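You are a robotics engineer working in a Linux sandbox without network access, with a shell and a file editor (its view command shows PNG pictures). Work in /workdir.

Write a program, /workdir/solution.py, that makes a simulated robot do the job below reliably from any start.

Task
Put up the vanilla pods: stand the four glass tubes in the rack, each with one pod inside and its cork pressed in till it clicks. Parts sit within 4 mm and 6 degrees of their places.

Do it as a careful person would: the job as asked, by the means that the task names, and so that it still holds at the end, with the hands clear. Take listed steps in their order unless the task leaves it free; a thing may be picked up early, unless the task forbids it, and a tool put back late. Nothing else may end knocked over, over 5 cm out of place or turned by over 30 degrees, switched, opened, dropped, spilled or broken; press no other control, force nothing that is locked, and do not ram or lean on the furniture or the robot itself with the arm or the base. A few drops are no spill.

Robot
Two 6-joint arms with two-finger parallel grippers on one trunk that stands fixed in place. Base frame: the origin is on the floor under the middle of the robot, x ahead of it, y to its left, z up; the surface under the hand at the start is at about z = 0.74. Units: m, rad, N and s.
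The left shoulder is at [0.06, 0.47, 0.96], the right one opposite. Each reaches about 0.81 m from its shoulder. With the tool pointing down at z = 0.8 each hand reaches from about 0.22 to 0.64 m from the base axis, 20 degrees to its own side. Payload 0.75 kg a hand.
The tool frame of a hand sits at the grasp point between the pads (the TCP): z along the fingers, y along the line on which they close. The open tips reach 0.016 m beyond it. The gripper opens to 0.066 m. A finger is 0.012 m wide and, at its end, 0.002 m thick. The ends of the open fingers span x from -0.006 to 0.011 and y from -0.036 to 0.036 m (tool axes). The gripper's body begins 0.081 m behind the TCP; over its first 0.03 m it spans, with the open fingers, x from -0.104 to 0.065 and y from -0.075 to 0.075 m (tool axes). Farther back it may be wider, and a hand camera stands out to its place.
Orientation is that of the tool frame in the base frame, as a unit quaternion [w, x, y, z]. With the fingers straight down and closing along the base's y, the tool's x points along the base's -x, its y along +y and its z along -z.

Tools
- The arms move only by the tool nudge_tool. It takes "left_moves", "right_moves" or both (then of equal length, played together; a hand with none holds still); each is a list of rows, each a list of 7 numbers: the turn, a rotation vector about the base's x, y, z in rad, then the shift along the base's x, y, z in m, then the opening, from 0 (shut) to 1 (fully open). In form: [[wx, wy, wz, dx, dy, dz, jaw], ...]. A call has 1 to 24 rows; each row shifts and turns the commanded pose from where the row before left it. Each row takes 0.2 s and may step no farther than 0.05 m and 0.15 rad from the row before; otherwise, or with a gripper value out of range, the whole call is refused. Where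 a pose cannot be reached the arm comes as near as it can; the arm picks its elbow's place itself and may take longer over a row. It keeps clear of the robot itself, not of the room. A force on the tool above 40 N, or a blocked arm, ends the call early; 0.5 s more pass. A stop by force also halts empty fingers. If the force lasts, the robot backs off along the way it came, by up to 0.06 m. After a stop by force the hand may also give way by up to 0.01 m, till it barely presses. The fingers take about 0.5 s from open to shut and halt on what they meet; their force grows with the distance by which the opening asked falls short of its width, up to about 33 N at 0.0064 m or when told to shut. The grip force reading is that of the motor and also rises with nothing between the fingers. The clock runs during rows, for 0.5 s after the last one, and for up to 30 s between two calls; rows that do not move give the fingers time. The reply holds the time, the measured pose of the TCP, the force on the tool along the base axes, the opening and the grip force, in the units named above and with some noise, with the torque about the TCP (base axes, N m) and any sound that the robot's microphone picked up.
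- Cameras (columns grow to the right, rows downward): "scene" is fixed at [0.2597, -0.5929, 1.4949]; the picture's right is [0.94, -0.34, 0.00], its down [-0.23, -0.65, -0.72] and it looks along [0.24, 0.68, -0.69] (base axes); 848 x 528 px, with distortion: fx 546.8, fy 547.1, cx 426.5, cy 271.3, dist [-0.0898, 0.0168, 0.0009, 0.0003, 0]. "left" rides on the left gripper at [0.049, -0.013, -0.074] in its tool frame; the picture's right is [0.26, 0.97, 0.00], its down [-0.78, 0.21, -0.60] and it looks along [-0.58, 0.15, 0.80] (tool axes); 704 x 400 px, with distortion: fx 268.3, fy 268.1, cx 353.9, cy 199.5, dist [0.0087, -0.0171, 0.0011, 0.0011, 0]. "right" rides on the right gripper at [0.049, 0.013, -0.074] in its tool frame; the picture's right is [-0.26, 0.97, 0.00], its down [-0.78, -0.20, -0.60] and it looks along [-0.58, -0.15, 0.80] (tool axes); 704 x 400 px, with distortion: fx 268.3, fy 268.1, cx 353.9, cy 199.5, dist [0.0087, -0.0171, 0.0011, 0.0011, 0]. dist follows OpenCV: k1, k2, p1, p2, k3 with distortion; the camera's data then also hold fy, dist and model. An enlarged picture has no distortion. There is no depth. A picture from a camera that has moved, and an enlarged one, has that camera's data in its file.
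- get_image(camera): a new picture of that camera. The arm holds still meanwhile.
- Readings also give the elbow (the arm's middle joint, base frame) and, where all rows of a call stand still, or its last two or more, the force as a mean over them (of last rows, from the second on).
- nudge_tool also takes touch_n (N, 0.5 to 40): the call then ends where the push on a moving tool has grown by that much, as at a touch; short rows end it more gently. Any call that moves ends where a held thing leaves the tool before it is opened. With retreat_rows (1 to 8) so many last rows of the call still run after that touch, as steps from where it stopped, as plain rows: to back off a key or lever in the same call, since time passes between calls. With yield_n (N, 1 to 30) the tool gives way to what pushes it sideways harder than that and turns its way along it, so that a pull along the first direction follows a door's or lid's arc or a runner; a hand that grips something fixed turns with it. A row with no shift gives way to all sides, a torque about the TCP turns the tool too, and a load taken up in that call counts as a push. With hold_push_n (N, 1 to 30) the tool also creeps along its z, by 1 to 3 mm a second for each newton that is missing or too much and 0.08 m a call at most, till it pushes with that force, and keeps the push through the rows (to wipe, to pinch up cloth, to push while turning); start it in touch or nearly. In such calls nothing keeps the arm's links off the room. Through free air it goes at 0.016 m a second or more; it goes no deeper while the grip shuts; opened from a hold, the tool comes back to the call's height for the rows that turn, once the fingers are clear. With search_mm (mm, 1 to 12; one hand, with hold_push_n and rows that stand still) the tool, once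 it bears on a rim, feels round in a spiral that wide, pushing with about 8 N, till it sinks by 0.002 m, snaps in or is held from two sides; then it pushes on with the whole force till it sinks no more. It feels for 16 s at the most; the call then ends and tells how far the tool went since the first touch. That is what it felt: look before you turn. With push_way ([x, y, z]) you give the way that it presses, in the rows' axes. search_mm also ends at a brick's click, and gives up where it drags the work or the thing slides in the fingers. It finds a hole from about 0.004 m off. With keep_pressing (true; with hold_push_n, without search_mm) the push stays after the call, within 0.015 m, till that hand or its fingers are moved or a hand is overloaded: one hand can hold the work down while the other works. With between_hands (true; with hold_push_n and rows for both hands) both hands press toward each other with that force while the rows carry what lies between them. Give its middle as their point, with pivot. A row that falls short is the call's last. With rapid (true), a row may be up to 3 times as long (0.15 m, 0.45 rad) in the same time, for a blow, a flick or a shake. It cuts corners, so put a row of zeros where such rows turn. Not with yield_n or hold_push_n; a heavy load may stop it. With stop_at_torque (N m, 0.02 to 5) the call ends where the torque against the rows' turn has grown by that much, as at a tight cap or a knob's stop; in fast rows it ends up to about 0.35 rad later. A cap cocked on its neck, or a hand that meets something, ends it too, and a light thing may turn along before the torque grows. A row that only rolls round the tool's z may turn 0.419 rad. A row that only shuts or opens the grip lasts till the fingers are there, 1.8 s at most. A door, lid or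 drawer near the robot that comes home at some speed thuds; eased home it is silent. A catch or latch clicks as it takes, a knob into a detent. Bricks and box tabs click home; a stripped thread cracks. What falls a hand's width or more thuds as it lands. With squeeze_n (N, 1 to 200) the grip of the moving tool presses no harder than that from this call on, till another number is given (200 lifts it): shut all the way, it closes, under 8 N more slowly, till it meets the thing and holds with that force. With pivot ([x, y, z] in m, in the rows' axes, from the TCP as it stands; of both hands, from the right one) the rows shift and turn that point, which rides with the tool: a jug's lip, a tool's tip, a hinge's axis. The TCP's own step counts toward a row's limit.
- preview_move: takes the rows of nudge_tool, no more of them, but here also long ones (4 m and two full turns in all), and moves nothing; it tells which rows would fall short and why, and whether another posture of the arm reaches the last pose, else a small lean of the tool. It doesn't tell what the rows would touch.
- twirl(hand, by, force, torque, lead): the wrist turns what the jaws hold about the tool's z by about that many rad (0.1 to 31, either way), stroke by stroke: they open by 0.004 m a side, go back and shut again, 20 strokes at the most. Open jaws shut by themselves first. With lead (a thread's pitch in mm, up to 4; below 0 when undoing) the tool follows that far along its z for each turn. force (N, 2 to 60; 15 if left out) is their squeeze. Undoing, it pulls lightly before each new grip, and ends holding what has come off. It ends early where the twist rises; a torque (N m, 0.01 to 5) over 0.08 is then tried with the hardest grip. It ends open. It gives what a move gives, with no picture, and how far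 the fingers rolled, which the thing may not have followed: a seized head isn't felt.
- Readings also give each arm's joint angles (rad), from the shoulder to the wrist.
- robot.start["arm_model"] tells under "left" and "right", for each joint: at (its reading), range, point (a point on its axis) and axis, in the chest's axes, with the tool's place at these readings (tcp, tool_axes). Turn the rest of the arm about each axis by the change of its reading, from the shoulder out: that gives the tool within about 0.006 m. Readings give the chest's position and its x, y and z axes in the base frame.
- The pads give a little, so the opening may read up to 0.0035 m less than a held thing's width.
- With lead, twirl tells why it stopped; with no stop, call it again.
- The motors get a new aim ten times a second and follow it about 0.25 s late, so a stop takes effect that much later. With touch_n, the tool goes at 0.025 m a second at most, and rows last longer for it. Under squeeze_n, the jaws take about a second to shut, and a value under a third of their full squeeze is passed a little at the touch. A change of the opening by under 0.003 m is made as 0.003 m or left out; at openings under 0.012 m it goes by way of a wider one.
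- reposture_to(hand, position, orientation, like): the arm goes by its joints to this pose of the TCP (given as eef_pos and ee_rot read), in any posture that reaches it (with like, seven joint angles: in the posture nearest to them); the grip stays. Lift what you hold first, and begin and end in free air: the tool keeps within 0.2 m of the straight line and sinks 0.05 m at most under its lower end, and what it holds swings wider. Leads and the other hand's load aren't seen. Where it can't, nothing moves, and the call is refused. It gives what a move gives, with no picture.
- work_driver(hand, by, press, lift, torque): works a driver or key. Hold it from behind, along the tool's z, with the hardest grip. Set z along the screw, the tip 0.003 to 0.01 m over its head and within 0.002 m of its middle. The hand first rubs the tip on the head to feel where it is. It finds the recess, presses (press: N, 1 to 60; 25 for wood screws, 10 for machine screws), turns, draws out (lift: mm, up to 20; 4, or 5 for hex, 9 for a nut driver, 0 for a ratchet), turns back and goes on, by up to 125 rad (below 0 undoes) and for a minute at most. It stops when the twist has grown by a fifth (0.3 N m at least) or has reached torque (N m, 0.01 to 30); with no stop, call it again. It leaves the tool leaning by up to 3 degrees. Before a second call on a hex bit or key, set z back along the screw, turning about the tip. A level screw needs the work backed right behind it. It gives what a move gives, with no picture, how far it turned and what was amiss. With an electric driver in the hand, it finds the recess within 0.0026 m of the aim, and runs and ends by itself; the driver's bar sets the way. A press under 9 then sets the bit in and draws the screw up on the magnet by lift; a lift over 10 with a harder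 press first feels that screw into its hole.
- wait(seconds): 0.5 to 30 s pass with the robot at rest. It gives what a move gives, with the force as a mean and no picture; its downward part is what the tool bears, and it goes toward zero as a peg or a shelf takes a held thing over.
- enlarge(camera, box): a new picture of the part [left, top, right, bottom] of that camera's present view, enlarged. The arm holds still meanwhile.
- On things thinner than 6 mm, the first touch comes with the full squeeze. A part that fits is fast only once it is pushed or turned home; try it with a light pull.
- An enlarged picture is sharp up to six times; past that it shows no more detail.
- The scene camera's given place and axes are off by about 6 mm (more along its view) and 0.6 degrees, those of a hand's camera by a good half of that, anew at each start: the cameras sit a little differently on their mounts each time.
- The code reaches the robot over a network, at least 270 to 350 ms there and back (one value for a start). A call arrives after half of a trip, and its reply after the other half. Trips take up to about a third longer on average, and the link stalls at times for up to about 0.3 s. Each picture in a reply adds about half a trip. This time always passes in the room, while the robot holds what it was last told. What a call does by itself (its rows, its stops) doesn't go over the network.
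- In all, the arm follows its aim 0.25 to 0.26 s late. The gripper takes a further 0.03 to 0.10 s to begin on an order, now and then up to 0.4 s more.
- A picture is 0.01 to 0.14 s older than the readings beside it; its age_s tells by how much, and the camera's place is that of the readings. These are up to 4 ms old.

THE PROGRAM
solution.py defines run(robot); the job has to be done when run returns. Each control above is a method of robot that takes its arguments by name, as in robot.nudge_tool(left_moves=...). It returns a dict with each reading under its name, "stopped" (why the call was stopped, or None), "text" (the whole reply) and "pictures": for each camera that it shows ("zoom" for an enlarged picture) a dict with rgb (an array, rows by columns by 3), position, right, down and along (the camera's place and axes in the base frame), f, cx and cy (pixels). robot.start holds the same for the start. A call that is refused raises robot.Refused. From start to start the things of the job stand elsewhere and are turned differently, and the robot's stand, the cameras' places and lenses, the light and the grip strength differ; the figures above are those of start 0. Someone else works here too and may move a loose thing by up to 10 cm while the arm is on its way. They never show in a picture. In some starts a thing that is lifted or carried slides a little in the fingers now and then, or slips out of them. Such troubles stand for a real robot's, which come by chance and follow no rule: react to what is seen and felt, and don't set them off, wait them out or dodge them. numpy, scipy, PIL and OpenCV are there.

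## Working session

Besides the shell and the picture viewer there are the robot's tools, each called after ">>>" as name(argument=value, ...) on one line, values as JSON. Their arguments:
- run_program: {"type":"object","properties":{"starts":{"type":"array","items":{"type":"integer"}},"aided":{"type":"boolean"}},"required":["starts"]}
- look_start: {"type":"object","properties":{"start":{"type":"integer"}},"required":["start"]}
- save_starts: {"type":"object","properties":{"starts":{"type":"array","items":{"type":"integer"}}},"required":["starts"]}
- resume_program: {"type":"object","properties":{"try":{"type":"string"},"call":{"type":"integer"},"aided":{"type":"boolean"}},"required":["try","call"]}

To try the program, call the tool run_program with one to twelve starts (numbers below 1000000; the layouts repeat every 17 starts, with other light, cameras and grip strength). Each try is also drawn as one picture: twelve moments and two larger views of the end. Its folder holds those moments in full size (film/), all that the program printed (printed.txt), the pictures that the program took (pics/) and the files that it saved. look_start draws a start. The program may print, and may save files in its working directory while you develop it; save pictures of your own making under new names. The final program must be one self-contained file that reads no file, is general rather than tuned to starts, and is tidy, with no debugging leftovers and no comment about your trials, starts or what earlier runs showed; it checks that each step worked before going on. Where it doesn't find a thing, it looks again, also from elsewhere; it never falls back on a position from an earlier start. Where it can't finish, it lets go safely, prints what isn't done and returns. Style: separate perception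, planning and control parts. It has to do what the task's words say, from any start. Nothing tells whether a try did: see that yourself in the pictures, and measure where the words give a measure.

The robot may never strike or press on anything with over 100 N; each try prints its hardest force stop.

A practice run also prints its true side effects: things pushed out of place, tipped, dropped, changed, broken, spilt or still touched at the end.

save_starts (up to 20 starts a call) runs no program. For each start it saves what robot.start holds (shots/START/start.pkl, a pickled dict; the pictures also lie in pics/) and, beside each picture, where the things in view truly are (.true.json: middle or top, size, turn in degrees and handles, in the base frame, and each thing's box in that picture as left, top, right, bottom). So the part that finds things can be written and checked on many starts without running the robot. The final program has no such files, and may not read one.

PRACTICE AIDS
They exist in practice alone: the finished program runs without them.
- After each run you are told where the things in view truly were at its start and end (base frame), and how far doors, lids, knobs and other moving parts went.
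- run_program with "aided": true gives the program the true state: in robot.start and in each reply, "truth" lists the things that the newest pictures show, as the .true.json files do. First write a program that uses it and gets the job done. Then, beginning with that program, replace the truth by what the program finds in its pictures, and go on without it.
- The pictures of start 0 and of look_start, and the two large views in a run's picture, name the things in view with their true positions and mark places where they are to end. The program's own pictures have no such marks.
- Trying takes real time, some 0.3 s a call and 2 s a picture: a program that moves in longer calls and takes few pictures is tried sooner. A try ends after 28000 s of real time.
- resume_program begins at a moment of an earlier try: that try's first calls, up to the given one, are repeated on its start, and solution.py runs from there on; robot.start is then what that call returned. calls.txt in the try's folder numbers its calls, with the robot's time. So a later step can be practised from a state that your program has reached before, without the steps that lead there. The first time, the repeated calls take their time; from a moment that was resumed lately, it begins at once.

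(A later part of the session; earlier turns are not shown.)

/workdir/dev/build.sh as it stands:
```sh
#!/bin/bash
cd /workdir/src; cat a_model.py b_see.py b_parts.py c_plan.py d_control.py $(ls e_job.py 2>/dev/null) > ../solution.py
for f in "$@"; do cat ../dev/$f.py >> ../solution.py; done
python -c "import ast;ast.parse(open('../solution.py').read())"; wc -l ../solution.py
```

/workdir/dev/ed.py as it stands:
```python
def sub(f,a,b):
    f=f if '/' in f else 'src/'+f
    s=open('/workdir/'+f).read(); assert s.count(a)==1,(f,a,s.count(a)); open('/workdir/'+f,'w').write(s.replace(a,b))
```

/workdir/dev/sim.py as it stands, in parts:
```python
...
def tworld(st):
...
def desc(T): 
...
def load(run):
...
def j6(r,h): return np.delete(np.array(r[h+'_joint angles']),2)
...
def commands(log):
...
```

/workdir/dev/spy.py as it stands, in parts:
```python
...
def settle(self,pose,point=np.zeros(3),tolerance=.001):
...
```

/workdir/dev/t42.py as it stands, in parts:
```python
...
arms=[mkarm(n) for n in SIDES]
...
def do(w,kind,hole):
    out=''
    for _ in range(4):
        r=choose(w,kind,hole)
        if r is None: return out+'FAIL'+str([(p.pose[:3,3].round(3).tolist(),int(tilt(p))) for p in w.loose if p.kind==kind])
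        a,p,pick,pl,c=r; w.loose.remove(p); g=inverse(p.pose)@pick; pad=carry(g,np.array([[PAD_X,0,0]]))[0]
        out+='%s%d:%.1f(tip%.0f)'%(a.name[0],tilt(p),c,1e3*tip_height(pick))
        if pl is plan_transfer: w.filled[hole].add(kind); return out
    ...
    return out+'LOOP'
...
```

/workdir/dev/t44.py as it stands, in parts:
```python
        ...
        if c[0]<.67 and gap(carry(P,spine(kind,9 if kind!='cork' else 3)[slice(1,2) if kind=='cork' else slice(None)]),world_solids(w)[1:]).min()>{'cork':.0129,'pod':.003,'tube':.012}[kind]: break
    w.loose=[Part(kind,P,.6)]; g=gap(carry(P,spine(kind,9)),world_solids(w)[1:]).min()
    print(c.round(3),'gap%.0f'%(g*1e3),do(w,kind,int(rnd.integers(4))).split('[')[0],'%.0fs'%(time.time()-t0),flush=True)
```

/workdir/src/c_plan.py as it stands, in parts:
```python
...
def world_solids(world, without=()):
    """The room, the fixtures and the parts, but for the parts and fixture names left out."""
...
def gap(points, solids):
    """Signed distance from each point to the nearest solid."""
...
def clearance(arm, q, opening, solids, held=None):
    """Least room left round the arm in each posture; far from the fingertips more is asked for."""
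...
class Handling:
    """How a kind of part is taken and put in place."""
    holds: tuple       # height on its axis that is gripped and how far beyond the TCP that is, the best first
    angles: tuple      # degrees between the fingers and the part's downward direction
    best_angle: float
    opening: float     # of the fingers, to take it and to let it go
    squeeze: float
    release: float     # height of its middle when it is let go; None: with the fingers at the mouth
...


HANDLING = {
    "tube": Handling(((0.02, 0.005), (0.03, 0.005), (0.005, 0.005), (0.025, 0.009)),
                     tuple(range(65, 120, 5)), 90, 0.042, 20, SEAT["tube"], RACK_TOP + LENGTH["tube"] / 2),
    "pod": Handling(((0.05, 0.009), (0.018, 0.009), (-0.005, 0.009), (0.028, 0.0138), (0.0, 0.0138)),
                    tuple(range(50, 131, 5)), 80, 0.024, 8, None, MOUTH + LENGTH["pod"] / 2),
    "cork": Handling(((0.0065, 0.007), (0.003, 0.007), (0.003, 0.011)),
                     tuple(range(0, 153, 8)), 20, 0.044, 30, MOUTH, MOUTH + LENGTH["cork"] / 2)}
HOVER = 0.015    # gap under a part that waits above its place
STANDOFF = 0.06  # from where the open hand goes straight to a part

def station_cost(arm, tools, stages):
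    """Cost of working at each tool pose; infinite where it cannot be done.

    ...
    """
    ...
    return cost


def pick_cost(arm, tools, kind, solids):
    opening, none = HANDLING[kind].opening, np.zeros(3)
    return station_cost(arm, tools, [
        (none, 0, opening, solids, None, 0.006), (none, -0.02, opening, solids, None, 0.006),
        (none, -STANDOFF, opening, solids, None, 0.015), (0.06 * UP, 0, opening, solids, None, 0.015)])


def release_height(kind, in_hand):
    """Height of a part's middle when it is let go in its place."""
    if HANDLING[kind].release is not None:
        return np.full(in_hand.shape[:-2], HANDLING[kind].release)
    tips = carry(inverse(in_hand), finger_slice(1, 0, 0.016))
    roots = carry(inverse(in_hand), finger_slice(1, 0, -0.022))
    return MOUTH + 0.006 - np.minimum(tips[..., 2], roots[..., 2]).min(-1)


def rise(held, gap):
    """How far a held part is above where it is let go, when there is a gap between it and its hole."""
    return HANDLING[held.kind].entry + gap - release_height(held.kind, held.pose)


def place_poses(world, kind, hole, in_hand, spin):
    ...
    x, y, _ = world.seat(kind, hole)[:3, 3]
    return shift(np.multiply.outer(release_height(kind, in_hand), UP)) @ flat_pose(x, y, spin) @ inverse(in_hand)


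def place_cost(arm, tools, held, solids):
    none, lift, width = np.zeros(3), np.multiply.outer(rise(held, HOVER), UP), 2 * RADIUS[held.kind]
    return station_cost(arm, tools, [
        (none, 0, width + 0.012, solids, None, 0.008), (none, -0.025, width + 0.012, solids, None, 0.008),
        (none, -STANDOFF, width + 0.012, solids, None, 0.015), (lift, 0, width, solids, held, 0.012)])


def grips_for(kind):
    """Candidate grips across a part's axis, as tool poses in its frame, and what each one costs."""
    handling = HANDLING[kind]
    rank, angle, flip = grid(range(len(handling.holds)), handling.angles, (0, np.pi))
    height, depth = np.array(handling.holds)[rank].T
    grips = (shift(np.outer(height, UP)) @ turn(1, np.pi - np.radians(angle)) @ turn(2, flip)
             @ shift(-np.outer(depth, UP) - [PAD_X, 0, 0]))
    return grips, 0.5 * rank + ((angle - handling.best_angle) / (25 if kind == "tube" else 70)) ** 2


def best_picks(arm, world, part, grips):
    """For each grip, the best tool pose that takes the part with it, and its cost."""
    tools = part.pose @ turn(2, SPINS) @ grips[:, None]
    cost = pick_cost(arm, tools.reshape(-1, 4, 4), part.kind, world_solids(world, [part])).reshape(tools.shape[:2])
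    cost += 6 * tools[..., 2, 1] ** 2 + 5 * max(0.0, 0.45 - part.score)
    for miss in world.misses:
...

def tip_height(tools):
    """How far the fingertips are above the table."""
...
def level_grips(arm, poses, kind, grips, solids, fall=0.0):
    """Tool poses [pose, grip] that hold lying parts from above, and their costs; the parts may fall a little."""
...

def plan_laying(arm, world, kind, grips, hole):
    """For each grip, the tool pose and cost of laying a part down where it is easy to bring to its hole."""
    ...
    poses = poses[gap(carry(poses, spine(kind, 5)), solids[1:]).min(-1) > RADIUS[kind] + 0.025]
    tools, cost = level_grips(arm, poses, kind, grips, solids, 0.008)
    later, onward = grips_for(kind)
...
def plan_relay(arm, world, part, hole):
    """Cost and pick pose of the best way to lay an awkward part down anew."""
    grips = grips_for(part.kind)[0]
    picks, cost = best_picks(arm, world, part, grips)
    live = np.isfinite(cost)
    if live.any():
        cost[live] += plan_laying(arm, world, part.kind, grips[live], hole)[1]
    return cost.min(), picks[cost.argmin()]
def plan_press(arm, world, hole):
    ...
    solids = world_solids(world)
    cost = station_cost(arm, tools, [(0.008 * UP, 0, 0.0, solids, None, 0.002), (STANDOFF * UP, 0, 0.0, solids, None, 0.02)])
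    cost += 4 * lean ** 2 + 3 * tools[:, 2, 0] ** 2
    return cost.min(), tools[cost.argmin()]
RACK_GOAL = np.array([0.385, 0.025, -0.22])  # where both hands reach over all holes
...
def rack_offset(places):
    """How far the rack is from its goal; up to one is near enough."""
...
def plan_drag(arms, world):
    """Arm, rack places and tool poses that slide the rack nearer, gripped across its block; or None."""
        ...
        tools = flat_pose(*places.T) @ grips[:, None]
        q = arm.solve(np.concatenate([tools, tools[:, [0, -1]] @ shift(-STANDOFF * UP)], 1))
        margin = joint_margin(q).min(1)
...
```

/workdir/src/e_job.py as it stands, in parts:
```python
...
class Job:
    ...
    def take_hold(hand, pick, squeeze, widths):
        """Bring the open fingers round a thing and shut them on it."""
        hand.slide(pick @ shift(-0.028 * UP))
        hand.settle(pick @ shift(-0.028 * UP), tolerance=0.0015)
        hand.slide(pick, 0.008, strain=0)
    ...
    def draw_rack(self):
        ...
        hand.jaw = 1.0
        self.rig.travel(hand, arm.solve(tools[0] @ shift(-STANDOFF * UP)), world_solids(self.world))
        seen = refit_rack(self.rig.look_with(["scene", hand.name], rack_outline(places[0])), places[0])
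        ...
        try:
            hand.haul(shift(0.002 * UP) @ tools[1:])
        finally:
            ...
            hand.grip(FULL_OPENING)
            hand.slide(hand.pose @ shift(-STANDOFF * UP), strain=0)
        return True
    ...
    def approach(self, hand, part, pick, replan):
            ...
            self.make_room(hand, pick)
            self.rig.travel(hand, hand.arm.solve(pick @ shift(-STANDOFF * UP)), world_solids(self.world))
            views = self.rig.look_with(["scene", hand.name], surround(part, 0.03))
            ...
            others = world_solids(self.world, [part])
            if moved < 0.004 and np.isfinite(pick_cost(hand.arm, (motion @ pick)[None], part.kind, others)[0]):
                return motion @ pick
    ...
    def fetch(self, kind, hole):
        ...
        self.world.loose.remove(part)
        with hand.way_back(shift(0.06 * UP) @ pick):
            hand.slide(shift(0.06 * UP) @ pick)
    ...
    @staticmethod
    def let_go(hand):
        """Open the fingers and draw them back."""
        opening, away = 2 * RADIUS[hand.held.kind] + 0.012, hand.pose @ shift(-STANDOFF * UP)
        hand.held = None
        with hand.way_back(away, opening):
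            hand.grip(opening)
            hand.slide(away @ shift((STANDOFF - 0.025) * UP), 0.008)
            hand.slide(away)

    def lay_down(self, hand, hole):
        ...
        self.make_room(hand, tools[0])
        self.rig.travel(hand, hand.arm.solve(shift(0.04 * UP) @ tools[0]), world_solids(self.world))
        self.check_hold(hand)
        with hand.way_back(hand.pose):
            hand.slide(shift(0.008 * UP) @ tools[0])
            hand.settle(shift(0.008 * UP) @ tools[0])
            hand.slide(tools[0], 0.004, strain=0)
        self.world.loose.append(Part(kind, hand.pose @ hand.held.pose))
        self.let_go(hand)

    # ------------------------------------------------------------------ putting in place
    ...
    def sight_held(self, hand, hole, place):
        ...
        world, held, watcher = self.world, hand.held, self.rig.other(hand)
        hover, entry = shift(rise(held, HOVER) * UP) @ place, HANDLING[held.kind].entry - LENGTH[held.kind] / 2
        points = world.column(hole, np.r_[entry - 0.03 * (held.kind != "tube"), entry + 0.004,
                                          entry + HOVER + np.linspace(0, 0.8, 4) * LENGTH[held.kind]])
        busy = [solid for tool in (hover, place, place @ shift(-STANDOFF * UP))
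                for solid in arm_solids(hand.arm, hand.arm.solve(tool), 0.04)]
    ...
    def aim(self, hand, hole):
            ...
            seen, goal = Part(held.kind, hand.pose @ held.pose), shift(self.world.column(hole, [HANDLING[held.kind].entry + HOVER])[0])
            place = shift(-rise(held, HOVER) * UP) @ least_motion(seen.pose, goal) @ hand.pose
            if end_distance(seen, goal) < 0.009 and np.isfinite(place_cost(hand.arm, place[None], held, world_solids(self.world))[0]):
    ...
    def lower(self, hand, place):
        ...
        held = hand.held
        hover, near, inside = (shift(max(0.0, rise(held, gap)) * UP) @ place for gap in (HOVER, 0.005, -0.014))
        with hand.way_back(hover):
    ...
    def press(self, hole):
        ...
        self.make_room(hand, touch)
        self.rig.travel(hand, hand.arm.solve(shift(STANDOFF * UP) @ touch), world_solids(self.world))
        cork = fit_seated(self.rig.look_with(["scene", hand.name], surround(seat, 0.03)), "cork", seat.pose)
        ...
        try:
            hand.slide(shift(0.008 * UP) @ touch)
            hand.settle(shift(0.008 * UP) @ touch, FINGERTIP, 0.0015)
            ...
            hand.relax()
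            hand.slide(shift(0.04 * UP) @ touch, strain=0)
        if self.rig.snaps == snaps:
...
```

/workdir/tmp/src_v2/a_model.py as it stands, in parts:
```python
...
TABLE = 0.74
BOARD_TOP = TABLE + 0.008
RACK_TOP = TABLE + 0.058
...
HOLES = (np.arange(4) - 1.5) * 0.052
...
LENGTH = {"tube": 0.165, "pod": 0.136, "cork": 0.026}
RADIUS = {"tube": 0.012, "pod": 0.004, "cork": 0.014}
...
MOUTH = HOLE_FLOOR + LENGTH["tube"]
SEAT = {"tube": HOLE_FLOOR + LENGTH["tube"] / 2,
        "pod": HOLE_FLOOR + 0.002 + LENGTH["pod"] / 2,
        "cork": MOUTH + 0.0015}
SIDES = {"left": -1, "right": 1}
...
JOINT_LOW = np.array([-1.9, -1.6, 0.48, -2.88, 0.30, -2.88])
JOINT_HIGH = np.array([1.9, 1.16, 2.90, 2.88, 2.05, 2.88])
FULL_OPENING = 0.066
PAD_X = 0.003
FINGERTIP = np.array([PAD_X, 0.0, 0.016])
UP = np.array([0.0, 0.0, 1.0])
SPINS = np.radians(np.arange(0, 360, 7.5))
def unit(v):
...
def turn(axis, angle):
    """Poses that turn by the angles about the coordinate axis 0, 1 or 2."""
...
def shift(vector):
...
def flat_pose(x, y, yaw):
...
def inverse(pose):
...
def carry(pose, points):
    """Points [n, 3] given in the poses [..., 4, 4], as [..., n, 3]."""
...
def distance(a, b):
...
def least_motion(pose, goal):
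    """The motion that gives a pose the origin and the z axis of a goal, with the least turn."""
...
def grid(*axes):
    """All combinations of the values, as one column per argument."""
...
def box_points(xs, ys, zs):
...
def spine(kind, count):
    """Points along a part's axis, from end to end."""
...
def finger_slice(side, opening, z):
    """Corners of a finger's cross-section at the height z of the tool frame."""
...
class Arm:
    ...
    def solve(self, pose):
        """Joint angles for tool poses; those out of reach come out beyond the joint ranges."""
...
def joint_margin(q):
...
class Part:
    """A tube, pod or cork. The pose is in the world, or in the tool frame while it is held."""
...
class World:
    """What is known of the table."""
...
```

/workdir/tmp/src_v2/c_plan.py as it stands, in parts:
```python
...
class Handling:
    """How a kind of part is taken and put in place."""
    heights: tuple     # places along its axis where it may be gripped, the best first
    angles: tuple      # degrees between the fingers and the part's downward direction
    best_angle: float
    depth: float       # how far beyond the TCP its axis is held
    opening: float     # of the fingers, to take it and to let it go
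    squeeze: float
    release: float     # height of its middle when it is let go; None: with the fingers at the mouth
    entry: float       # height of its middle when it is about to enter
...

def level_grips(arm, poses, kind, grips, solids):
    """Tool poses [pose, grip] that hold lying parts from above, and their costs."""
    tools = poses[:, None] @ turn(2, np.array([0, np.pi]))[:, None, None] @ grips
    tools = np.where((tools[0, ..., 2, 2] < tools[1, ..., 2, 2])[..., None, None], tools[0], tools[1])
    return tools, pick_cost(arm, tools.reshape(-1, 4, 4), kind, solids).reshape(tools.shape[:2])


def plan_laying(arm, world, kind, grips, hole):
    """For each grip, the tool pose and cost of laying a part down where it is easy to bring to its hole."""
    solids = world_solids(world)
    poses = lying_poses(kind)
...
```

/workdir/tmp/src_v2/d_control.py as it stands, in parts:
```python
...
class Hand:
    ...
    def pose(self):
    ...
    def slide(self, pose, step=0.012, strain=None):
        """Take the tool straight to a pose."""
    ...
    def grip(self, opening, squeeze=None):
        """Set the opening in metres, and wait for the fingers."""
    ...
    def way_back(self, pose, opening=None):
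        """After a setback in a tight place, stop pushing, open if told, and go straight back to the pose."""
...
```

```bash
cd /workdir/dev; python - <<'E'
from ed import sub
sub('c_plan.py','''    holds: tuple       # height on its axis that is gripped and how far beyond the TCP that is, the best first
''','''    heights: tuple     # places along its axis where it may be gripped, the best first
''')
sub('c_plan.py','''    opening: float     # of the fingers, to take it and to let it go
''','''    depth: float       # how far beyond the TCP its axis is held
    leeway: float      # least gap between the fingertips and what it lies on
    opening: float     # of the fingers, to take it
''')
s=open('/workdir/src/c_plan.py').read(); a=s.index('HANDLING = {'); b=s.index('HOVER = ')
sub('c_plan.py',s[a:b],'''HANDLING = {
    "tube": Handling((0.02, 0.03, 0.005), tuple(range(65, 120, 5)), 90, 0.005, 0.003, 0.042, 20,
                     SEAT["tube"], RACK_TOP + LENGTH["tube"] / 2),
    "pod": Handling((0.05, 0.018, -0.005), tuple(range(50, 131, 5)), 80, 0.009, 0.0005, 0.024, 8,
                    None, MOUTH + LENGTH["pod"] / 2),
    "cork": Handling((0.0065,), tuple(range(0, 153, 8)), 20, 0.007, 0.003, 0.044, 30,
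                     MOUTH, MOUTH + LENGTH["cork"] / 2)}
''')
sub('c_plan.py','''    rank, angle, flip = grid(range(len(handling.holds)), handling.angles, (0, np.pi))
    height, depth = np.array(handling.holds)[rank].T
    grips = (shift(np.outer(height, UP)) @ turn(1, np.pi - np.radians(angle)) @ turn(2, flip)
             @ shift(-np.outer(depth, UP) - [PAD_X, 0, 0]))
''','''    rank, angle, flip = grid(range(len(handling.heights)), handling.angles, (0, np.pi))
    grips = (shift(np.outer(handling.heights, UP)[rank]) @ turn(1, np.pi - np.radians(angle)) @ turn(2, flip)
             @ shift([-PAD_X, 0, -handling.depth]))
''')
sub('c_plan.py','''def pick_cost(arm, tools, kind, solids):
    opening, none = HANDLING[kind].opening, np.zeros(3)
    return station_cost(arm, tools, [
        (none, 0, opening, solids, None, 0.006), (none, -0.02, opening, solids, None, 0.006),
        (none, -STANDOFF, opening, solids, None, 0.015), (0.06 * UP, 0, opening, solids, None, 0.015)])
''','''def pick_cost(arm, tools, kind, solids):
    opening, none = HANDLING[kind].opening, np.zeros(3)
    return station_cost(arm, tools.reshape(-1, 4, 4), [
        (none, 0, opening, solids, None, 0.006), (none, -0.02, opening, solids, None, 0.006),
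        (none, -STANDOFF, opening, solids, None, 0.015), (0.06 * UP, 0, opening, solids, None, 0.015)
    ]).reshape(tools.shape[:-2])


def raised(tools, kind, floor):
    """The tool poses, raised where the fingertips would meet the floor under a part, and what that costs."""
    tips = carry(tools, finger_slice(1, 0, FINGERTIP[2]))[..., 2].min(-1)
    lift = np.maximum(floor + HANDLING[kind].leeway - tips, 0)
    return shift(np.multiply.outer(lift, UP)) @ tools, (lift / 0.008) ** 2


def floor_under(part, world):
    """Height of the board or the table under a part."""
    under = part.pose[None, :3, 3] * [1, 1, 0] + (TABLE + BOARD_TOP) / 2 * UP
    return BOARD_TOP if gap(under, world_solids(World(world.fixtures)))[0] < 0 else TABLE
''')
sub('c_plan.py','''    tools = part.pose @ turn(2, SPINS) @ grips[:, None]
    cost = pick_cost(arm, tools.reshape(-1, 4, 4), part.kind, world_solids(world, [part])).reshape(tools.shape[:2])
''','''    level = np.arctan2(part.pose[2, 1], part.pose[2, 0])
    tools = part.pose @ turn(2, level + SPINS) @ grips[:, None]
    tools, cost = raised(tools, part.kind, floor_under(part, world))
    cost += pick_cost(arm, tools, part.kind, world_solids(world, [part]))
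''')
s=open('/workdir/src/c_plan.py').read(); a=s.index('def tip_height'); b=s.index('def plan_laying')
sub('c_plan.py',s[a:b],'''def level_grips(arm, poses, kind, grips, solids):
    """Tool poses [pose, grip] that hold parts on the table from above, and their costs."""
    level = np.arctan2(grips[:, 0, 1], grips[:, 1, 1])
    tools = poses[:, None] @ turn(2, np.array([level, level + np.pi]))[:, None] @ grips
    tools = np.where((tools[0, ..., 2, 2] < tools[1, ..., 2, 2] + 0.01)[..., None, None], tools[0], tools[1])
    tools, cost = raised(tools, kind, TABLE)
    return tools, cost + pick_cost(arm, tools, kind, solids)


''')
sub('c_plan.py','level_grips(arm, poses, kind, grips, solids, 0.008)','level_grips(arm, poses, kind, grips, solids)')
sub('c_plan.py','''    grips = grips_for(part.kind)[0]
    picks, cost = best_picks(arm, world, part, grips)
    live = np.isfinite(cost)
    if live.any():
        cost[live] += plan_laying(arm, world, part.kind, grips[live], hole)[1]''','''    picks, cost = best_picks(arm, world, part, grips_for(part.kind)[0])
    live = np.isfinite(cost)
    if live.any():
        cost[live] += plan_laying(arm, world, part.kind, inverse(part.pose) @ picks[live], hole)[1]''')
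sub('e_job.py','pick_cost(hand.arm, (motion @ pick)[None], part.kind, others)[0]','pick_cost(hand.arm, motion @ pick, part.kind, others)')
sub('dev/t42.py','1e3*tip_height(pick)','1e3*(carry(pick,finger_slice(1,0,.016))[:,2].min()-TABLE)')
sub('dev/t44.py',"g=gap(carry(P,spine(kind,9)),world_solids(w)[1:]).min()","g=gap(carry(P,spine(kind,9)),world_solids(w,w.loose)[1:]).min()")
E
export OMP_NUM_THREADS=1 OPENBLAS_NUM_THREADS=1; (timeout 500 python t44.py cork 0 60 > ../tmp/o1 & (timeout 200 python t44.py pod 0 25; timeout 200 python t42.py 12 1 11 14) > ../tmp/o2; wait); grep -c . ../tmp/o1; grep -E 'FAIL|LOOP|>.*>' ../tmp/o1; cat ../tmp/o2
```

```text
60
[ 0.614 -0.037  0.754] gap49 FAIL 0s
[ 0.542 -0.186  0.762] gap14 FAIL 0s
[0.643 0.028 0.753] gap64 FAIL 0s
[ 0.609 -0.147  0.762] gap13 FAIL 0s
[ 0.668 -0.016  0.753] gap24 FAIL 0s
[ 0.661 -0.041  0.753] gap47 FAIL 0s
[ 0.491 -0.037  0.754] gap15 FAIL 0s
[0.599 0.034 0.754] gap61 FAIL 0s
[ 0.476 -0.342  0.754] gap17 FAIL 0s
[ 0.501 -0.211  0.762] gap8 FAIL 0s
[ 0.552 -0.08   0.754] gap6 FAIL 0s
[0.552 0.085 0.743] gap32 l90:3.5(tip0) 0s
[ 0.271 -0.251  0.743] gap39 r90:3.5(tip0) 0s
[0.652 0.198 0.743] gap7 FAIL 0s
[0.351 0.149 0.743] gap43 l90:2.0(tip0) 1s
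[ 0.283 -0.081  0.743] gap3 l90:5.0(tip0) 1s
[0.34  0.404 0.743] gap94 l90:2.3(tip0) 1s
[0.642 0.05  0.743] gap27 l90:4.1(tip0) 0s
[ 0.574 -0.018  0.743] gap57 r90:3.3(tip0) 0s
[0.32  0.428 0.743] gap66 l90:2.1(tip0) 1s
[0.553 0.141 0.743] gap74 l90:3.1(tip0) 0s
[ 0.287 -0.075  0.743] gap25 r90:2.3(tip0) 1s
[0.375 0.119 0.743] gap10 l90:3.1(tip0) 0s
[0.587 0.151 0.743] gap61 l90:3.4(tip0) 0s
[0.277 0.308 0.743] gap18 l90:2.8(tip0) 1s
[ 0.284 -0.045  0.743] gap22 FAIL 1s
[0.368 0.34  0.743] gap57 l90:2.1(tip0) 1s
[0.333 0.354 0.743] gap85 l90:2.1(tip0) 1s
[0.651 0.122 0.743] gap50 l90:2.9(tip0) 0s
[ 0.415 -0.3    0.743] gap18 r90:2.1(tip0) 1s
[ 0.311 -0.291  0.743] gap50 r90:2.1(tip0) 1s
[0.583 0.041 0.743] gap13 FAIL 0s
[0.585 0.132 0.743] gap30 FAIL 0s
[0.39  0.445 0.743] gap48 l90:2.1(tip0) 1s
[0.389 0.287 0.743] gap62 l90:2.1(tip0) 1s
[ 0.423 -0.35   0.743] gap21 r90:2.1(tip0) 1s
12 4 r2:0.1(tip18) | r2:0.2(tip18) | r90:2.8(tip4) | FAIL[([0.614, -0.024, 0.753], 180)] 2s
1 4 r2:0.1(tip18) | r0:0.1(tip9) | r0:0.2(tip9) | r180:3.0(tip3)>r90:0.4(tip4) 8s
11 4 r2:0.1(tip18) | r64:0.6(tip6) | r180:1.7(tip3)>r90:0.6(tip4) | r180:1.7(tip3)>r90:0.4(tip4) 17s
14 4 r0:0.1(tip19) | r0:0.1(tip18) | l90:2.0(tip5) | FAIL[([0.658, -0.216, 0.752], 64)] 2s
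```

```bash
cd /workdir/dev; cat > t45.py <<'E'
from t42 import *
rnd=np.random.default_rng(0)
def world(st):
    w=tworld(st); w.fixtures['rack']=RACK_GOAL.copy(); w.loose=[p for p in w.loose if p.kind=='cork']; w.filled=[{'tube','pod'} for _ in HOLES]; return w
for st in (12,14):
    w=world(st); p=max(w.loose,key=lambda p:p.pose[0,3]); w.loose=[p]; print(st,p.pose[:3,3],p.pose[:3,2])
    a=arms[1]; ang,flip=grid(np.radians(np.arange(0,181,4)),(0,np.pi))
    grips=shift([0,0,.0065])@turn(1,np.pi-ang)@turn(2,flip)@shift([-PAD_X,0,-.007])
    tools=raised(p.pose@turn(2,np.radians(np.arange(0,360,3)))@grips[:,None],'cork',TABLE)[0].reshape(-1,4,4); q=a.solve(tools); ok=joint_margin(q)>0
    tools=tools[ok]; room=clearance(a,q[ok],.044,world_solids(w,[p])); tools=tools[room>0]; print('at pick',len(tools))
    for name,T in (('back',tools@shift(-.06*UP)),('up',shift(.06*UP)@tools),('bis',shift(.06*unit(UP-tools[:,:3,2]))@tools)):
        q=a.solve(T); print(name,(joint_margin(q)>0).sum(),(clearance(a,q,.044,world_solids(w,[p]))>0).sum(),'min q5',np.percentile(q[:,4],[10,50,90]))
    for T in tools[::max(1,len(tools)//12)]: print('   ',desc(T),a.solve(T).round(2))
E
python t45.py
```

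```text
12 [ 0.614 -0.024  0.753] [ 0. -0. -1.]
at pick 8
back 2 7 min q5 [0.2633 0.2771 0.3164]
up 8 8 min q5 [0.4349 0.4635 0.4827]
bis 8 7 min q5 [0.3449 0.3658 0.3821]
    lean  48 head   27 xup -0.7 ytilt  -0 [ 0.73  1.14  0.91 -0.63  0.33  0.78]
    lean  48 head   24 xup -0.7 ytilt  -0 [ 0.75  1.15  0.89 -0.71  0.38  0.89]
    lean  44 head   45 xup -0.7 ytilt  -0 [ 0.65  1.15  0.85  0.25  0.39 -0.33]
    lean  44 head   42 xup -0.7 ytilt  -0 [ 0.66  1.14  0.86  0.13  0.37 -0.17]
    lean  44 head   39 xup -0.7 ytilt  -0 [ 0.68  1.14  0.86  0.01  0.37 -0.01]
    lean  44 head   36 xup -0.7 ytilt  -0 [ 0.69  1.14  0.86 -0.12  0.37  0.15]
    lean  44 head   33 xup -0.7 ytilt  -0 [ 0.7   1.15  0.85 -0.24  0.39  0.31]
    lean  44 head   30 xup -0.7 ytilt  -0 [ 0.72  1.15  0.84 -0.34  0.41  0.45]
14 [ 0.658 -0.216  0.752] [-0.6985  0.5656  0.4384]
at pick 6
back 6 6 min q5 [1.0303 1.0326 1.044 ]
up 6 6 min q5 [1.0907 1.1038 1.1268]
bis 6 6 min q5 [1.0601 1.0664 1.0831]
    lean  33 head  -27 xup  0.5 ytilt -11 [ 0.56  1.16  0.75 -0.59  1.   -1.48]
    lean  33 head  -27 xup -0.5 ytilt  11 [ 0.56  1.16  0.74 -0.59  1.01  1.64]
    lean  29 head  -25 xup  0.5 ytilt -11 [ 0.54  1.15  0.73 -0.5   1.01 -1.56]
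    lean  29 head  -25 xup -0.5 ytilt  11 [ 0.53  1.15  0.72 -0.49  1.01  1.57]
    lean  26 head  -21 xup  0.4 ytilt -11 [ 0.52  1.16  0.71 -0.41  1.02 -1.64]
    lean  26 head  -21 xup -0.4 ytilt  11 [ 0.51  1.16  0.69 -0.4   1.03  1.49]
```

```bash
cd /workdir; python - <<'E'
import pickle
s=pickle.load(open('shots/0/start.pkl','rb'))
m=s['arm_model']['right']
print(m.keys() if isinstance(m,dict) else type(m))
for j in m['joints']: print(j['range'])
E
grep -h "out of reach\|joint" runs/*/printed.txt | sort | uniq -c | sort -rn | head
```

```text
dict_keys(['at', 'range', 'point', 'axis', 'slides', 'tcp', 'tool_axes'])
      4     raise Setback(f"the {self.name} arm stopped: {reply['stopped'] or 'out of reach'}")
      1 right_joint angles: [0.787, 0.428, 0.0, 1.267, 0.0, 1.463, 0.782]
      1 left_joint angles: [0.895, 0.223, 0.0, 1.309, 0.0, 1.623, 0.892]
      1 left joints allow a turn about the tool's z of: [3.84, -2.094]
      1 410 the right arm stopped: out of reachTraceback (most recent call last):
  File "<stdin>", line 5, in <module>
KeyError: 'joints'
```

```bash
cd /workdir; python - <<'E'
import pickle
s=pickle.load(open('shots/0/start.pkl','rb'))
print(s['arm_model']['right']['range'])
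E
grep -l "out of reach" runs/*/printed.txt; cd dev; python - <<'E'
from sim import *
for run in ('017_start0','017_start9','017_start12','016_start3','016_start11'):
    log,notes=load(run); C=commands(log)
    for h in SIDES:
        Q=np.array([j6(l[2],h) for l in log if not isinstance(l[2],str) and 'left_joint angles' in l[2]]); K=np.array([c[h] for c in C if h in c])
        print(run,h,'q2max %.3f cmd %.3f q3min %.3f q5min %.3f'%(Q[:,1].max(),K[:,1].max(),Q[:,2].min(),Q[:,4].min()))
E
```

```text
[[-3.05433, 3.05433], [-1.81514, 1.22173], [0.0, 0.0], [0.03491, 3.10669], [-3.05433, 3.05433], [-1.8326, 2.19911], [-3.05433, 3.05433]]
runs/012_start0/printed.txt
runs/012_start9/printed.txt
runs/013_start9/printed.txt
runs/014_start9/printed.txt
runs/016_start3/printed.txt
017_start0 left q2max 1.000 cmd 0.978 q3min 0.696 q5min 0.339
017_start0 right q2max 1.072 cmd 1.053 q3min 0.567 q5min 0.562
017_start9 left q2max 1.063 cmd 1.049 q3min 0.719 q5min 0.374
017_start9 right q2max 1.077 cmd 1.073 q3min 0.572 q5min 0.525
017_start12 left q2max 1.086 cmd 1.073 q3min 0.635 q5min 0.496
017_start12 right q2max 1.122 cmd 1.116 q3min 0.588 q5min 0.499
016_start3 left q2max 1.021 cmd 1.008 q3min 0.716 q5min 0.414
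016_start3 right q2max 1.127 cmd 1.114 q3min 0.574 q5min 0.335
016_start11 left q2max 1.056 cmd 1.042 q3min 0.689 q5min 0.506
016_start11 right q2max 1.136 cmd 1.108 q3min 0.565 q5min 0.620
```

```bash
cd /workdir/dev; python - <<'E'
from ed import sub
sub('a_model.py','JOINT_HIGH = np.array([1.9, 1.16,','JOINT_HIGH = np.array([1.9, 1.195,')
sub('c_plan.py','tuple(range(0, 153, 8)), 20, 0.007, 0.003, 0.044, 30,','tuple(range(0, 175, 6)), 20, 0.007, 0.003, 0.041, 30,')
s=open('/workdir/src/c_plan.py').read(); a=s.index('def station_cost'); b=s.index('def floor_under')
sub('c_plan.py',s[a:b],'''def lifted(tools, height):
    return shift(np.multiply.outer(height, UP)) @ tools


def withdrawn(tools, length=STANDOFF):
    """Tool poses drawn straight back along the fingers."""
    return tools @ shift(-length * UP)


def poised(tools, length=STANDOFF):
    """Tool poses on the way to picks, which leads down halfway between the fingers and the vertical."""
    return tools @ shift(length * unit(tools[..., 2, :3] * [1, 0, 1] - UP))


def station_cost(arm, stages):
    """Cost of each of some ways to do a step; infinite where it cannot be done.

    A stage is (tool poses, opening, solids, held part, room wanted).
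    """
    postures = [arm.solve(tools) for tools, *_ in stages]
    cost = np.zeros(postures[0].shape[:-1])
    for q in postures:
        margin = joint_margin(q)
        jump = np.abs(q - postures[0]).max(-1)
        cost = np.maximum(cost, np.where((margin > 0) & (jump < 1.2), np.exp(-np.abs(margin) / 0.15), np.inf))
    for q, (tools, opening, solids, held, wanted) in zip(postures, stages):
        live = np.isfinite(cost)
        if live.any():
            carried = held and Part(held.kind, np.broadcast_to(held.pose, tools.shape)[live])
            room = clearance(arm, q[live], opening, solids, carried)
            cost[live] += np.where(room > 0, 2 * np.maximum(0, 1 - room / wanted) ** 2, np.inf)
    return cost


def pick_cost(arm, tools, kind, solids):
    stages = ((tools, 0.006), (poised(tools, 0.02), 0.006), (poised(tools), 0.015), (lifted(tools, STANDOFF), 0.015))
    return station_cost(arm, [(poses, HANDLING[kind].opening, solids, None, room) for poses, room in stages])


def raised(tools, kind, floor):
    """Picks that are raised off the floor under a part, as far as still gives a hold; and what that costs."""
    handling = HANDLING[kind]
    spread, shut = (carry(tools, FINGERTIP + box_points([-0.005, 0.005], [-half, half], [0]))[..., 2].min(-1)
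                    for half in (handling.opening / 2 + 0.002, 0.0))
    bite = carry(tools, np.array([[PAD_X, 0, handling.depth]]))[..., 0, 2] - shut
    lift = np.maximum(np.minimum(floor + handling.leeway - spread, bite - 0.002), 0)
    return lifted(tools, lift), (lift / 0.008) ** 2


''')
s=open('/workdir/src/c_plan.py').read(); a=s.index('def place_cost'); b=s.index('def grips_for')
sub('c_plan.py',s[a:b],'''def place_cost(arm, tools, held, solids):
    width = 2 * RADIUS[held.kind]
    leaving = [(withdrawn(tools, length), width + 0.012, solids, None, room)
               for length, room in ((0, 0.008), (0.025, 0.008), (STANDOFF, 0.015))]
    return station_cost(arm, leaving + [(lifted(tools, rise(held, HOVER)), width, solids, held, 0.012)])


''')
sub('c_plan.py','return shift(np.multiply.outer(release_height(kind, in_hand), UP)) @ flat_pose(x, y, spin) @ inverse(in_hand)','return lifted(flat_pose(x, y, spin), release_height(kind, in_hand)) @ inverse(in_hand)')
sub('c_plan.py','''    cost = station_cost(arm, tools, [(0.008 * UP, 0, 0.0, solids, None, 0.002), (STANDOFF * UP, 0, 0.0, solids, None, 0.02)])
''','''    cost = station_cost(arm, [(lifted(tools, height), 0.0, solids, None, room)
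                              for height, room in ((0.008, 0.002), (STANDOFF, 0.02))])
''')
sub('c_plan.py','tools[:, [0, -1]] @ shift(-STANDOFF * UP)','poised(tools[:, [0, -1]])')
s=open('/workdir/src/e_job.py').read()
for a,b in [('hand.slide(pick @ shift(-0.028 * UP))','hand.slide(poised(pick, 0.028))'),('hand.settle(pick @ shift(-0.028 * UP),','hand.settle(poised(pick, 0.028),'),
 ('tools[0] @ shift(-STANDOFF * UP)','poised(tools[0])'),('hand.slide(hand.pose @ shift(-STANDOFF * UP), strain=0)','hand.slide(poised(hand.pose), strain=0)'),
 ('pick @ shift(-STANDOFF * UP)','poised(pick)'),('pick_cost(hand.arm, motion @ pick, part.kind, others)','pick_cost(hand.arm, (motion @ pick)[None], part.kind, others)[0]'),
 ('shift(0.06 * UP) @ pick','lifted(pick, STANDOFF)'),('hand.pose @ shift(-STANDOFF * UP)','withdrawn(hand.pose)'),('away @ shift((STANDOFF - 0.025) * UP)','withdrawn(away, 0.025 - STANDOFF)'),
 ('place @ shift(-STANDOFF * UP)','withdrawn(place)'),('shift(0.002 * UP) @ tools[1:]','lifted(tools[1:], 0.002)'),('shift(0.04 * UP) @ tools[0]','lifted(tools[0], STANDOFF)'),('shift(0.008 * UP) @ tools[0]','lifted(tools[0], 0.008)'),
 ('shift(rise(held, HOVER) * UP) @ place','lifted(place, rise(held, HOVER))'),('shift(-rise(held, HOVER) * UP) @ least_motion(seen.pose, goal) @ hand.pose','lifted(least_motion(seen.pose, goal) @ hand.pose, -rise(held, HOVER))'),
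 ('shift(max(0.0, rise(held, gap)) * UP) @ place','lifted(place, max(0.0, rise(held, gap)))'),('shift(STANDOFF * UP) @ touch','lifted(touch, STANDOFF)'),('shift(0.008 * UP) @ touch','lifted(touch, 0.008)'),('shift(0.04 * UP) @ touch','lifted(touch, STANDOFF)')]:
    assert a in s,a; s=s.replace(a,b)
open('/workdir/src/e_job.py','w').write(s)
sub('e_job.py','''    def let_go(hand):
        """Open the fingers and draw them back."""
        opening, away = 2 * RADIUS[hand.held.kind] + 0.012, withdrawn(hand.pose)
        hand.held = None
        with hand.way_back(away, opening):
            hand.grip(opening)
            hand.slide(withdrawn(away, 0.025 - STANDOFF), 0.008)
            hand.slide(away)''','''    def let_go(hand, retreat):
        """Open the fingers and take them away, by a function of the pose and the distance."""
        opening, near, away = 2 * RADIUS[hand.held.kind] + 0.012, retreat(hand.pose, 0.025), retreat(hand.pose, STANDOFF)
        hand.held = None
        with hand.way_back(away, opening):
            hand.grip(opening)
            hand.slide(near, 0.008)
            hand.slide(away)''')
sub('e_job.py','''hand.held.pose))
        self.let_go(hand)''','''hand.held.pose))
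        self.let_go(hand, poised)''')
sub('e_job.py','''            return
        self.let_go(hand)''','''            return
        self.let_go(hand, withdrawn)''')
E
grep -n "shift(" ../src/e_job.py; grep -l plan_drag t*.py
export OMP_NUM_THREADS=1 OPENBLAS_NUM_THREADS=1; (timeout 560 python t44.py cork 0 60 > ../tmp/o1 & (timeout 200 python t44.py pod 0 25; timeout 300 python t42.py 12 1 11 14) > ../tmp/o2; wait); grep -c . ../tmp/o1; grep -E 'FAIL|LOOP|>.*>' ../tmp/o1; grep -E 'FAIL|\|' ../tmp/o2
```

```text
279:            seen, goal = Part(held.kind, hand.pose @ held.pose), shift(self.world.column(hole, [HANDLING[held.kind].entry + HOVER])[0])
t20.py
60
[0.643 0.028 0.753] gap64 FAIL 0s
[ 0.668 -0.016  0.753] gap24 FAIL 0s
[ 0.661 -0.041  0.753] gap47 FAIL 0s
[ 0.491 -0.037  0.754] gap15 FAIL 0s
[ 0.552 -0.08   0.754] gap6 FAIL 0s
[0.652 0.198 0.743] gap7 FAIL 0s
[ 0.284 -0.045  0.743] gap22 FAIL 1s
[0.583 0.041 0.743] gap13 FAIL 0s
[0.585 0.132 0.743] gap30 FAIL 0s
12 4 r2:0.1(tip18) | r2:0.1(tip18) | r90:1.9(tip6) | r180:3.4(tip3)>r105:0.9(tip3) 9s
1 4 r2:0.1(tip18) | r0:0.1(tip9) | r0:0.1(tip9) | r180:3.0(tip3)>r90:0.4(tip4) 11s
11 4 r2:0.1(tip18) | r64:0.5(tip5) | r180:1.7(tip3)>r90:0.3(tip5) | r180:1.7(tip3)>r90:0.4(tip5) 28s
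14 4 r0:0.1(tip19) | r0:0.1(tip18) | r64:1.7(tip8) | l90:1.8(tip6) 4s
```

```bash
cd /workdir/dev; cat > t46.py <<'E'
from t42 import *
for st in map(int,sys.argv[1:]):
    w=tworld(st); out=''
    for _ in range(6):
        if rack_offset(w.fixtures['rack'])<=1: break
        p=plan_drag(arms,w)
        if p is None: out+=' NONE'; break
        w.fixtures['rack']=p[1][-1]; out+=' %s(%s)->%.1f'%(p[0].name[0],desc(p[2][0])[:8],rack_offset(p[1][-1]))
    print(st,out,flush=True)
E
export OMP_NUM_THREADS=1 OPENBLAS_NUM_THREADS=1; (python t46.py 0 1 2 3 4 5 6 7 8 > ../tmp/o1 & python t46.py 9 10 11 12 13 14 15 16 > ../tmp/o2; wait); cat ../tmp/o1 ../tmp/o2; ./build.sh spy rec; (for i in $(seq 20); do sleep 60; uptime; done > ../tmp/load.txt 2>&1 &) 
```

```text
0  l(lean  10)->0.5
1  r(lean  30)->0.3
2  l(lean  30)->0.2
3  r(lean  40)->3.0 l(lean  10)->0.1
4  r(lean  20)->0.1
5  r(lean  10)->0.1
6  r(lean  30)->0.5
7  l(lean  20)->0.3
8  l(lean  20)->0.1
9  l(lean  20)->0.4
10  l(lean  30)->0.3
11  l(lean  20)->0.2
12  l(lean  20)->0.4
13  l(lean  10)->0.3
14  l(lean   0)->1.6 NONE
15  r(lean  40)->0.4
16  r(lean  30)->0.2
2265 ../solution.py
```

>>> run_program(starts=[11,14,5], aided=true)

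```text
start 11: the program ran to its end; ended at 2072 s after 793 calls; force stops 0; side effects: none; picture: runs/018_start11/film.png
truly, at the start (base frame, m): tube rack middle [0.54, 0.024, 0.769], turned 130.0 degrees; glass tube middle [0.589, 0.394, 0.767], turned 91.0 degrees; glass tube middle [0.59, 0.337, 0.767], turned 91.0 degrees; glass tube middle [0.59, 0.274, 0.767], turned 91.0 degrees; glass tube middle [0.591, 0.214, 0.767], turned 91.0 degrees; whole vanilla pod middle [0.623, -0.155, 0.764], turned 89.0 degrees; whole vanilla pod middle [0.622, -0.207, 0.764], turned 89.0 degrees; whole vanilla pod middle [0.621, -0.259, 0.764], turned 89.0 degrees; whole vanilla pod middle [0.62, -0.311, 0.764], turned 89.0 degrees; cork middle [0.381, -0.172, 0.752], turned -25.0 degrees; cork middle [0.522, -0.26, 0.762], turned 77.0 degrees; cork middle [0.486, -0.399, 0.753], turned -73.0 degrees; cork middle [0.4, -0.262, 0.753], turned 176.0 degrees; pod board middle [0.587, -0.234, 0.753], turned -91.0 degrees; tube board middle [0.59, 0.306, 0.751], turned -89.0 degrees
truly, at the end (base frame, m): tube rack middle [0.387, 0.024, 0.769], turned 166.0 degrees; glass tube middle [0.361, 0.03, 0.84], turned -13.0 degrees; glass tube middle [0.463, 0.005, 0.84], turned -7.0 degrees; glass tube middle [0.412, 0.018, 0.84], turned -2.0 degrees; glass tube middle [0.312, 0.043, 0.84], turned -5.0 degrees; whole vanilla pod middle [0.308, 0.042, 0.83], turned 174.0 degrees; whole vanilla pod middle [0.358, 0.033, 0.83], turned 146.0 degrees; whole vanilla pod middle [0.409, 0.016, 0.83], turned 178.0 degrees; whole vanilla pod middle [0.46, 0.003, 0.83], turned 176.0 degrees; cork middle [0.412, 0.018, 0.924], turned -35.0 degrees; cork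 middle [0.463, 0.005, 0.924], turned 151.0 degrees; cork middle [0.312, 0.043, 0.924], turned 158.0 degrees; cork middle [0.361, 0.03, 0.924], turned 120.0 degrees
Setback: the pod is not seen in its place.
Setback: the cork is not seen in its place.
Setback: the cork is not where it was seen.
All four tubes stand in the rack, each with a pod inside and its cork clicked in.

start 14: the program ran to its end; ended at 1976 s after 637 calls; force stops 0; side effects: none; picture: runs/018_start14/film.png
truly, at the start (base frame, m): tube rack middle [0.547, 0.226, 0.769], turned -167.0 degrees; glass tube middle [0.605, 0.539, 0.767], turned 88.0 degrees; glass tube middle [0.603, 0.483, 0.767], turned 88.0 degrees; glass tube middle [0.6, 0.42, 0.767], turned 88.0 degrees; glass tube middle [0.598, 0.36, 0.767], turned 88.0 degrees; whole vanilla pod middle [0.569, -0.011, 0.764], turned 98.0 degrees; whole vanilla pod middle [0.576, -0.063, 0.764], turned 98.0 degrees; whole vanilla pod middle [0.584, -0.114, 0.764], turned 98.0 degrees; whole vanilla pod middle [0.591, -0.166, 0.764], turned 98.0 degrees; cork middle [0.493, 0.092, 0.754], turned -59.0 degrees; cork middle [0.658, -0.216, 0.752], turned -129.0 degrees; cork middle [0.476, -0.11, 0.762], turned -157.0 degrees; cork middle [0.468, -0.185, 0.763], turned -82.0 degrees; pod board middle [0.546, -0.095, 0.753], turned -82.0 degrees; tube board middle [0.601, 0.451, 0.751], turned -92.0 degrees
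truly, at the end (base frame, m): tube rack middle [0.298, 0.038, 0.769], turned -174.0 degrees; glass tube middle [0.272, 0.035, 0.84], turned 10.0 degrees; glass tube middle [0.452, 0.079, 0.822], turned -24.0 degrees; glass tube middle [0.376, 0.046, 0.84], turned 2.0 degrees; glass tube middle [0.324, 0.04, 0.84], turned -7.0 degrees; whole vanilla pod middle [0.569, -0.011, 0.764], turned 98.0 degrees; whole vanilla pod middle [0.576, -0.063, 0.764], turned 98.0 degrees; whole vanilla pod middle [0.584, -0.114, 0.764], turned 98.0 degrees; whole vanilla pod middle [0.591, -0.166, 0.764], turned 98.0 degrees; cork middle [0.53, 0.032, 0.754], turned -58.0 degrees; cork middle [0.658, -0.216, 0.752], turned -129.0 degrees; cork middle [0.476, -0.11, 0.762], turned -157.0 degrees; cork middle [0.468, -0.185, 0.763], turned -82.0 degrees
Setback: the left arm stopped: stopped in row 5 (left hand): the held thing left the tool; the commanded pose is now the measured one.
Setback: the place is not seen where it was.
Setback: the tube cannot be put in as it is held.
Setback: no loose tube is in sight.
Setback: no loose tube is in sight.
Setback: no loose tube is in sight.
Traceback (most recent call last):
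  File "solution.py", line 2216, in g
    try: r=f(self,*a,**k)
           ~^^^^^^^^^^^^^
  File "solution.py", line 1882, in choose
    raise Setback(f"no {kind} is within reach" if pairs else f"no loose {kind} is in sight")
<run_path>.Setback: no loose tube is in sight

During handling of the above exception, another exception occurred:

Traceback (most recent call last):
  File "solution.py", line 2263, in run
    try: _run(REC)
         ~~~~^^^^^
  File "solution.py", line 2134, in run
    job.work()
    ~~~~~~~~^^
  File "solution.py", line 2112, in work
    while self.advance():
          ~~~~~~~~~~~~^^
  File "solution.py", line 2101, in advance
    self.fetch(stage, hole)
    ~~~~~~~~~~^^^^^^^^^^^^^
  File "solution.py", line 2216, in g
    try: r=f(self,*a,**k)
           ~^^^^^^^^^^^^^
  File "solution.py", line 1908, in fetch
    hand, part, pick, planner = self.choose(kind, hole)
                                ~~~~~~~~~~~^^^^^^^^^^^^
  File "solution.py", line 2219, in g
    if sum(self.setbacks.values())>=CAP: raise RuntimeError('dev cap')
                                         ^^^^^^^^^^^^^^^^^^^^^^^^^^^^^
RuntimeError: dev cap

start 5: the program ran to its end; ended at 1738 s after 689 calls; force stops 0; side effects: none; picture: runs/018_start5/film.png
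truly, at the start (base frame, m): tube rack middle [0.54, 0.049, 0.769], turned -145.0 degrees; glass tube middle [0.561, 0.443, 0.767], turned 100.0 degrees; glass tube middle [0.571, 0.388, 0.767], turned 100.0 degrees; glass tube middle [0.583, 0.325, 0.767], turned 100.0 degrees; glass tube middle [0.594, 0.266, 0.767], turned 100.0 degrees; whole vanilla pod middle [0.597, -0.123, 0.764], turned 93.0 degrees; whole vanilla pod middle [0.6, -0.175, 0.764], turned 93.0 degrees; whole vanilla pod middle [0.603, -0.227, 0.764], turned 93.0 degrees; whole vanilla pod middle [0.606, -0.279, 0.764], turned 93.0 degrees; cork middle [0.478, -0.236, 0.763], turned 60.0 degrees; cork middle [0.475, -0.183, 0.763], turned -87.0 degrees; cork middle [0.636, -0.368, 0.753], turned -53.0 degrees; cork middle [0.5, -0.307, 0.762], turned 99.0 degrees; pod board middle [0.566, -0.204, 0.753], turned -87.0 degrees; tube board middle [0.577, 0.357, 0.751], turned -80.0 degrees
truly, at the end (base frame, m): tube rack middle [0.39, 0.03, 0.769], turned 173.0 degrees; glass tube middle [0.312, 0.039, 0.84], turned -4.0 degrees; glass tube middle [0.467, 0.021, 0.84], turned -4.0 degrees; glass tube middle [0.415, 0.027, 0.84], turned 2.0 degrees; glass tube middle [0.364, 0.032, 0.84], turned 0.0 degrees; whole vanilla pod middle [0.309, 0.041, 0.83], turned 153.0 degrees; whole vanilla pod middle [0.36, 0.031, 0.83], turned 173.0 degrees; whole vanilla pod middle [0.41, 0.028, 0.83], turned 170.0 degrees; whole vanilla pod middle [0.463, 0.021, 0.83], turned 175.0 degrees; cork middle [0.415, 0.027, 0.924], turned 29.0 degrees; cork middle [0.364, 0.032, 0.924], turned -3.0 degrees; cork middle [0.312, 0.039, 0.924], turned 161.0 degrees; cork middle [0.467, 0.021, 0.924], turned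 -163.0 degrees
Setback: the cork is not within reach.
All four tubes stand in the rack, each with a pod inside and its cork clicked in.
```

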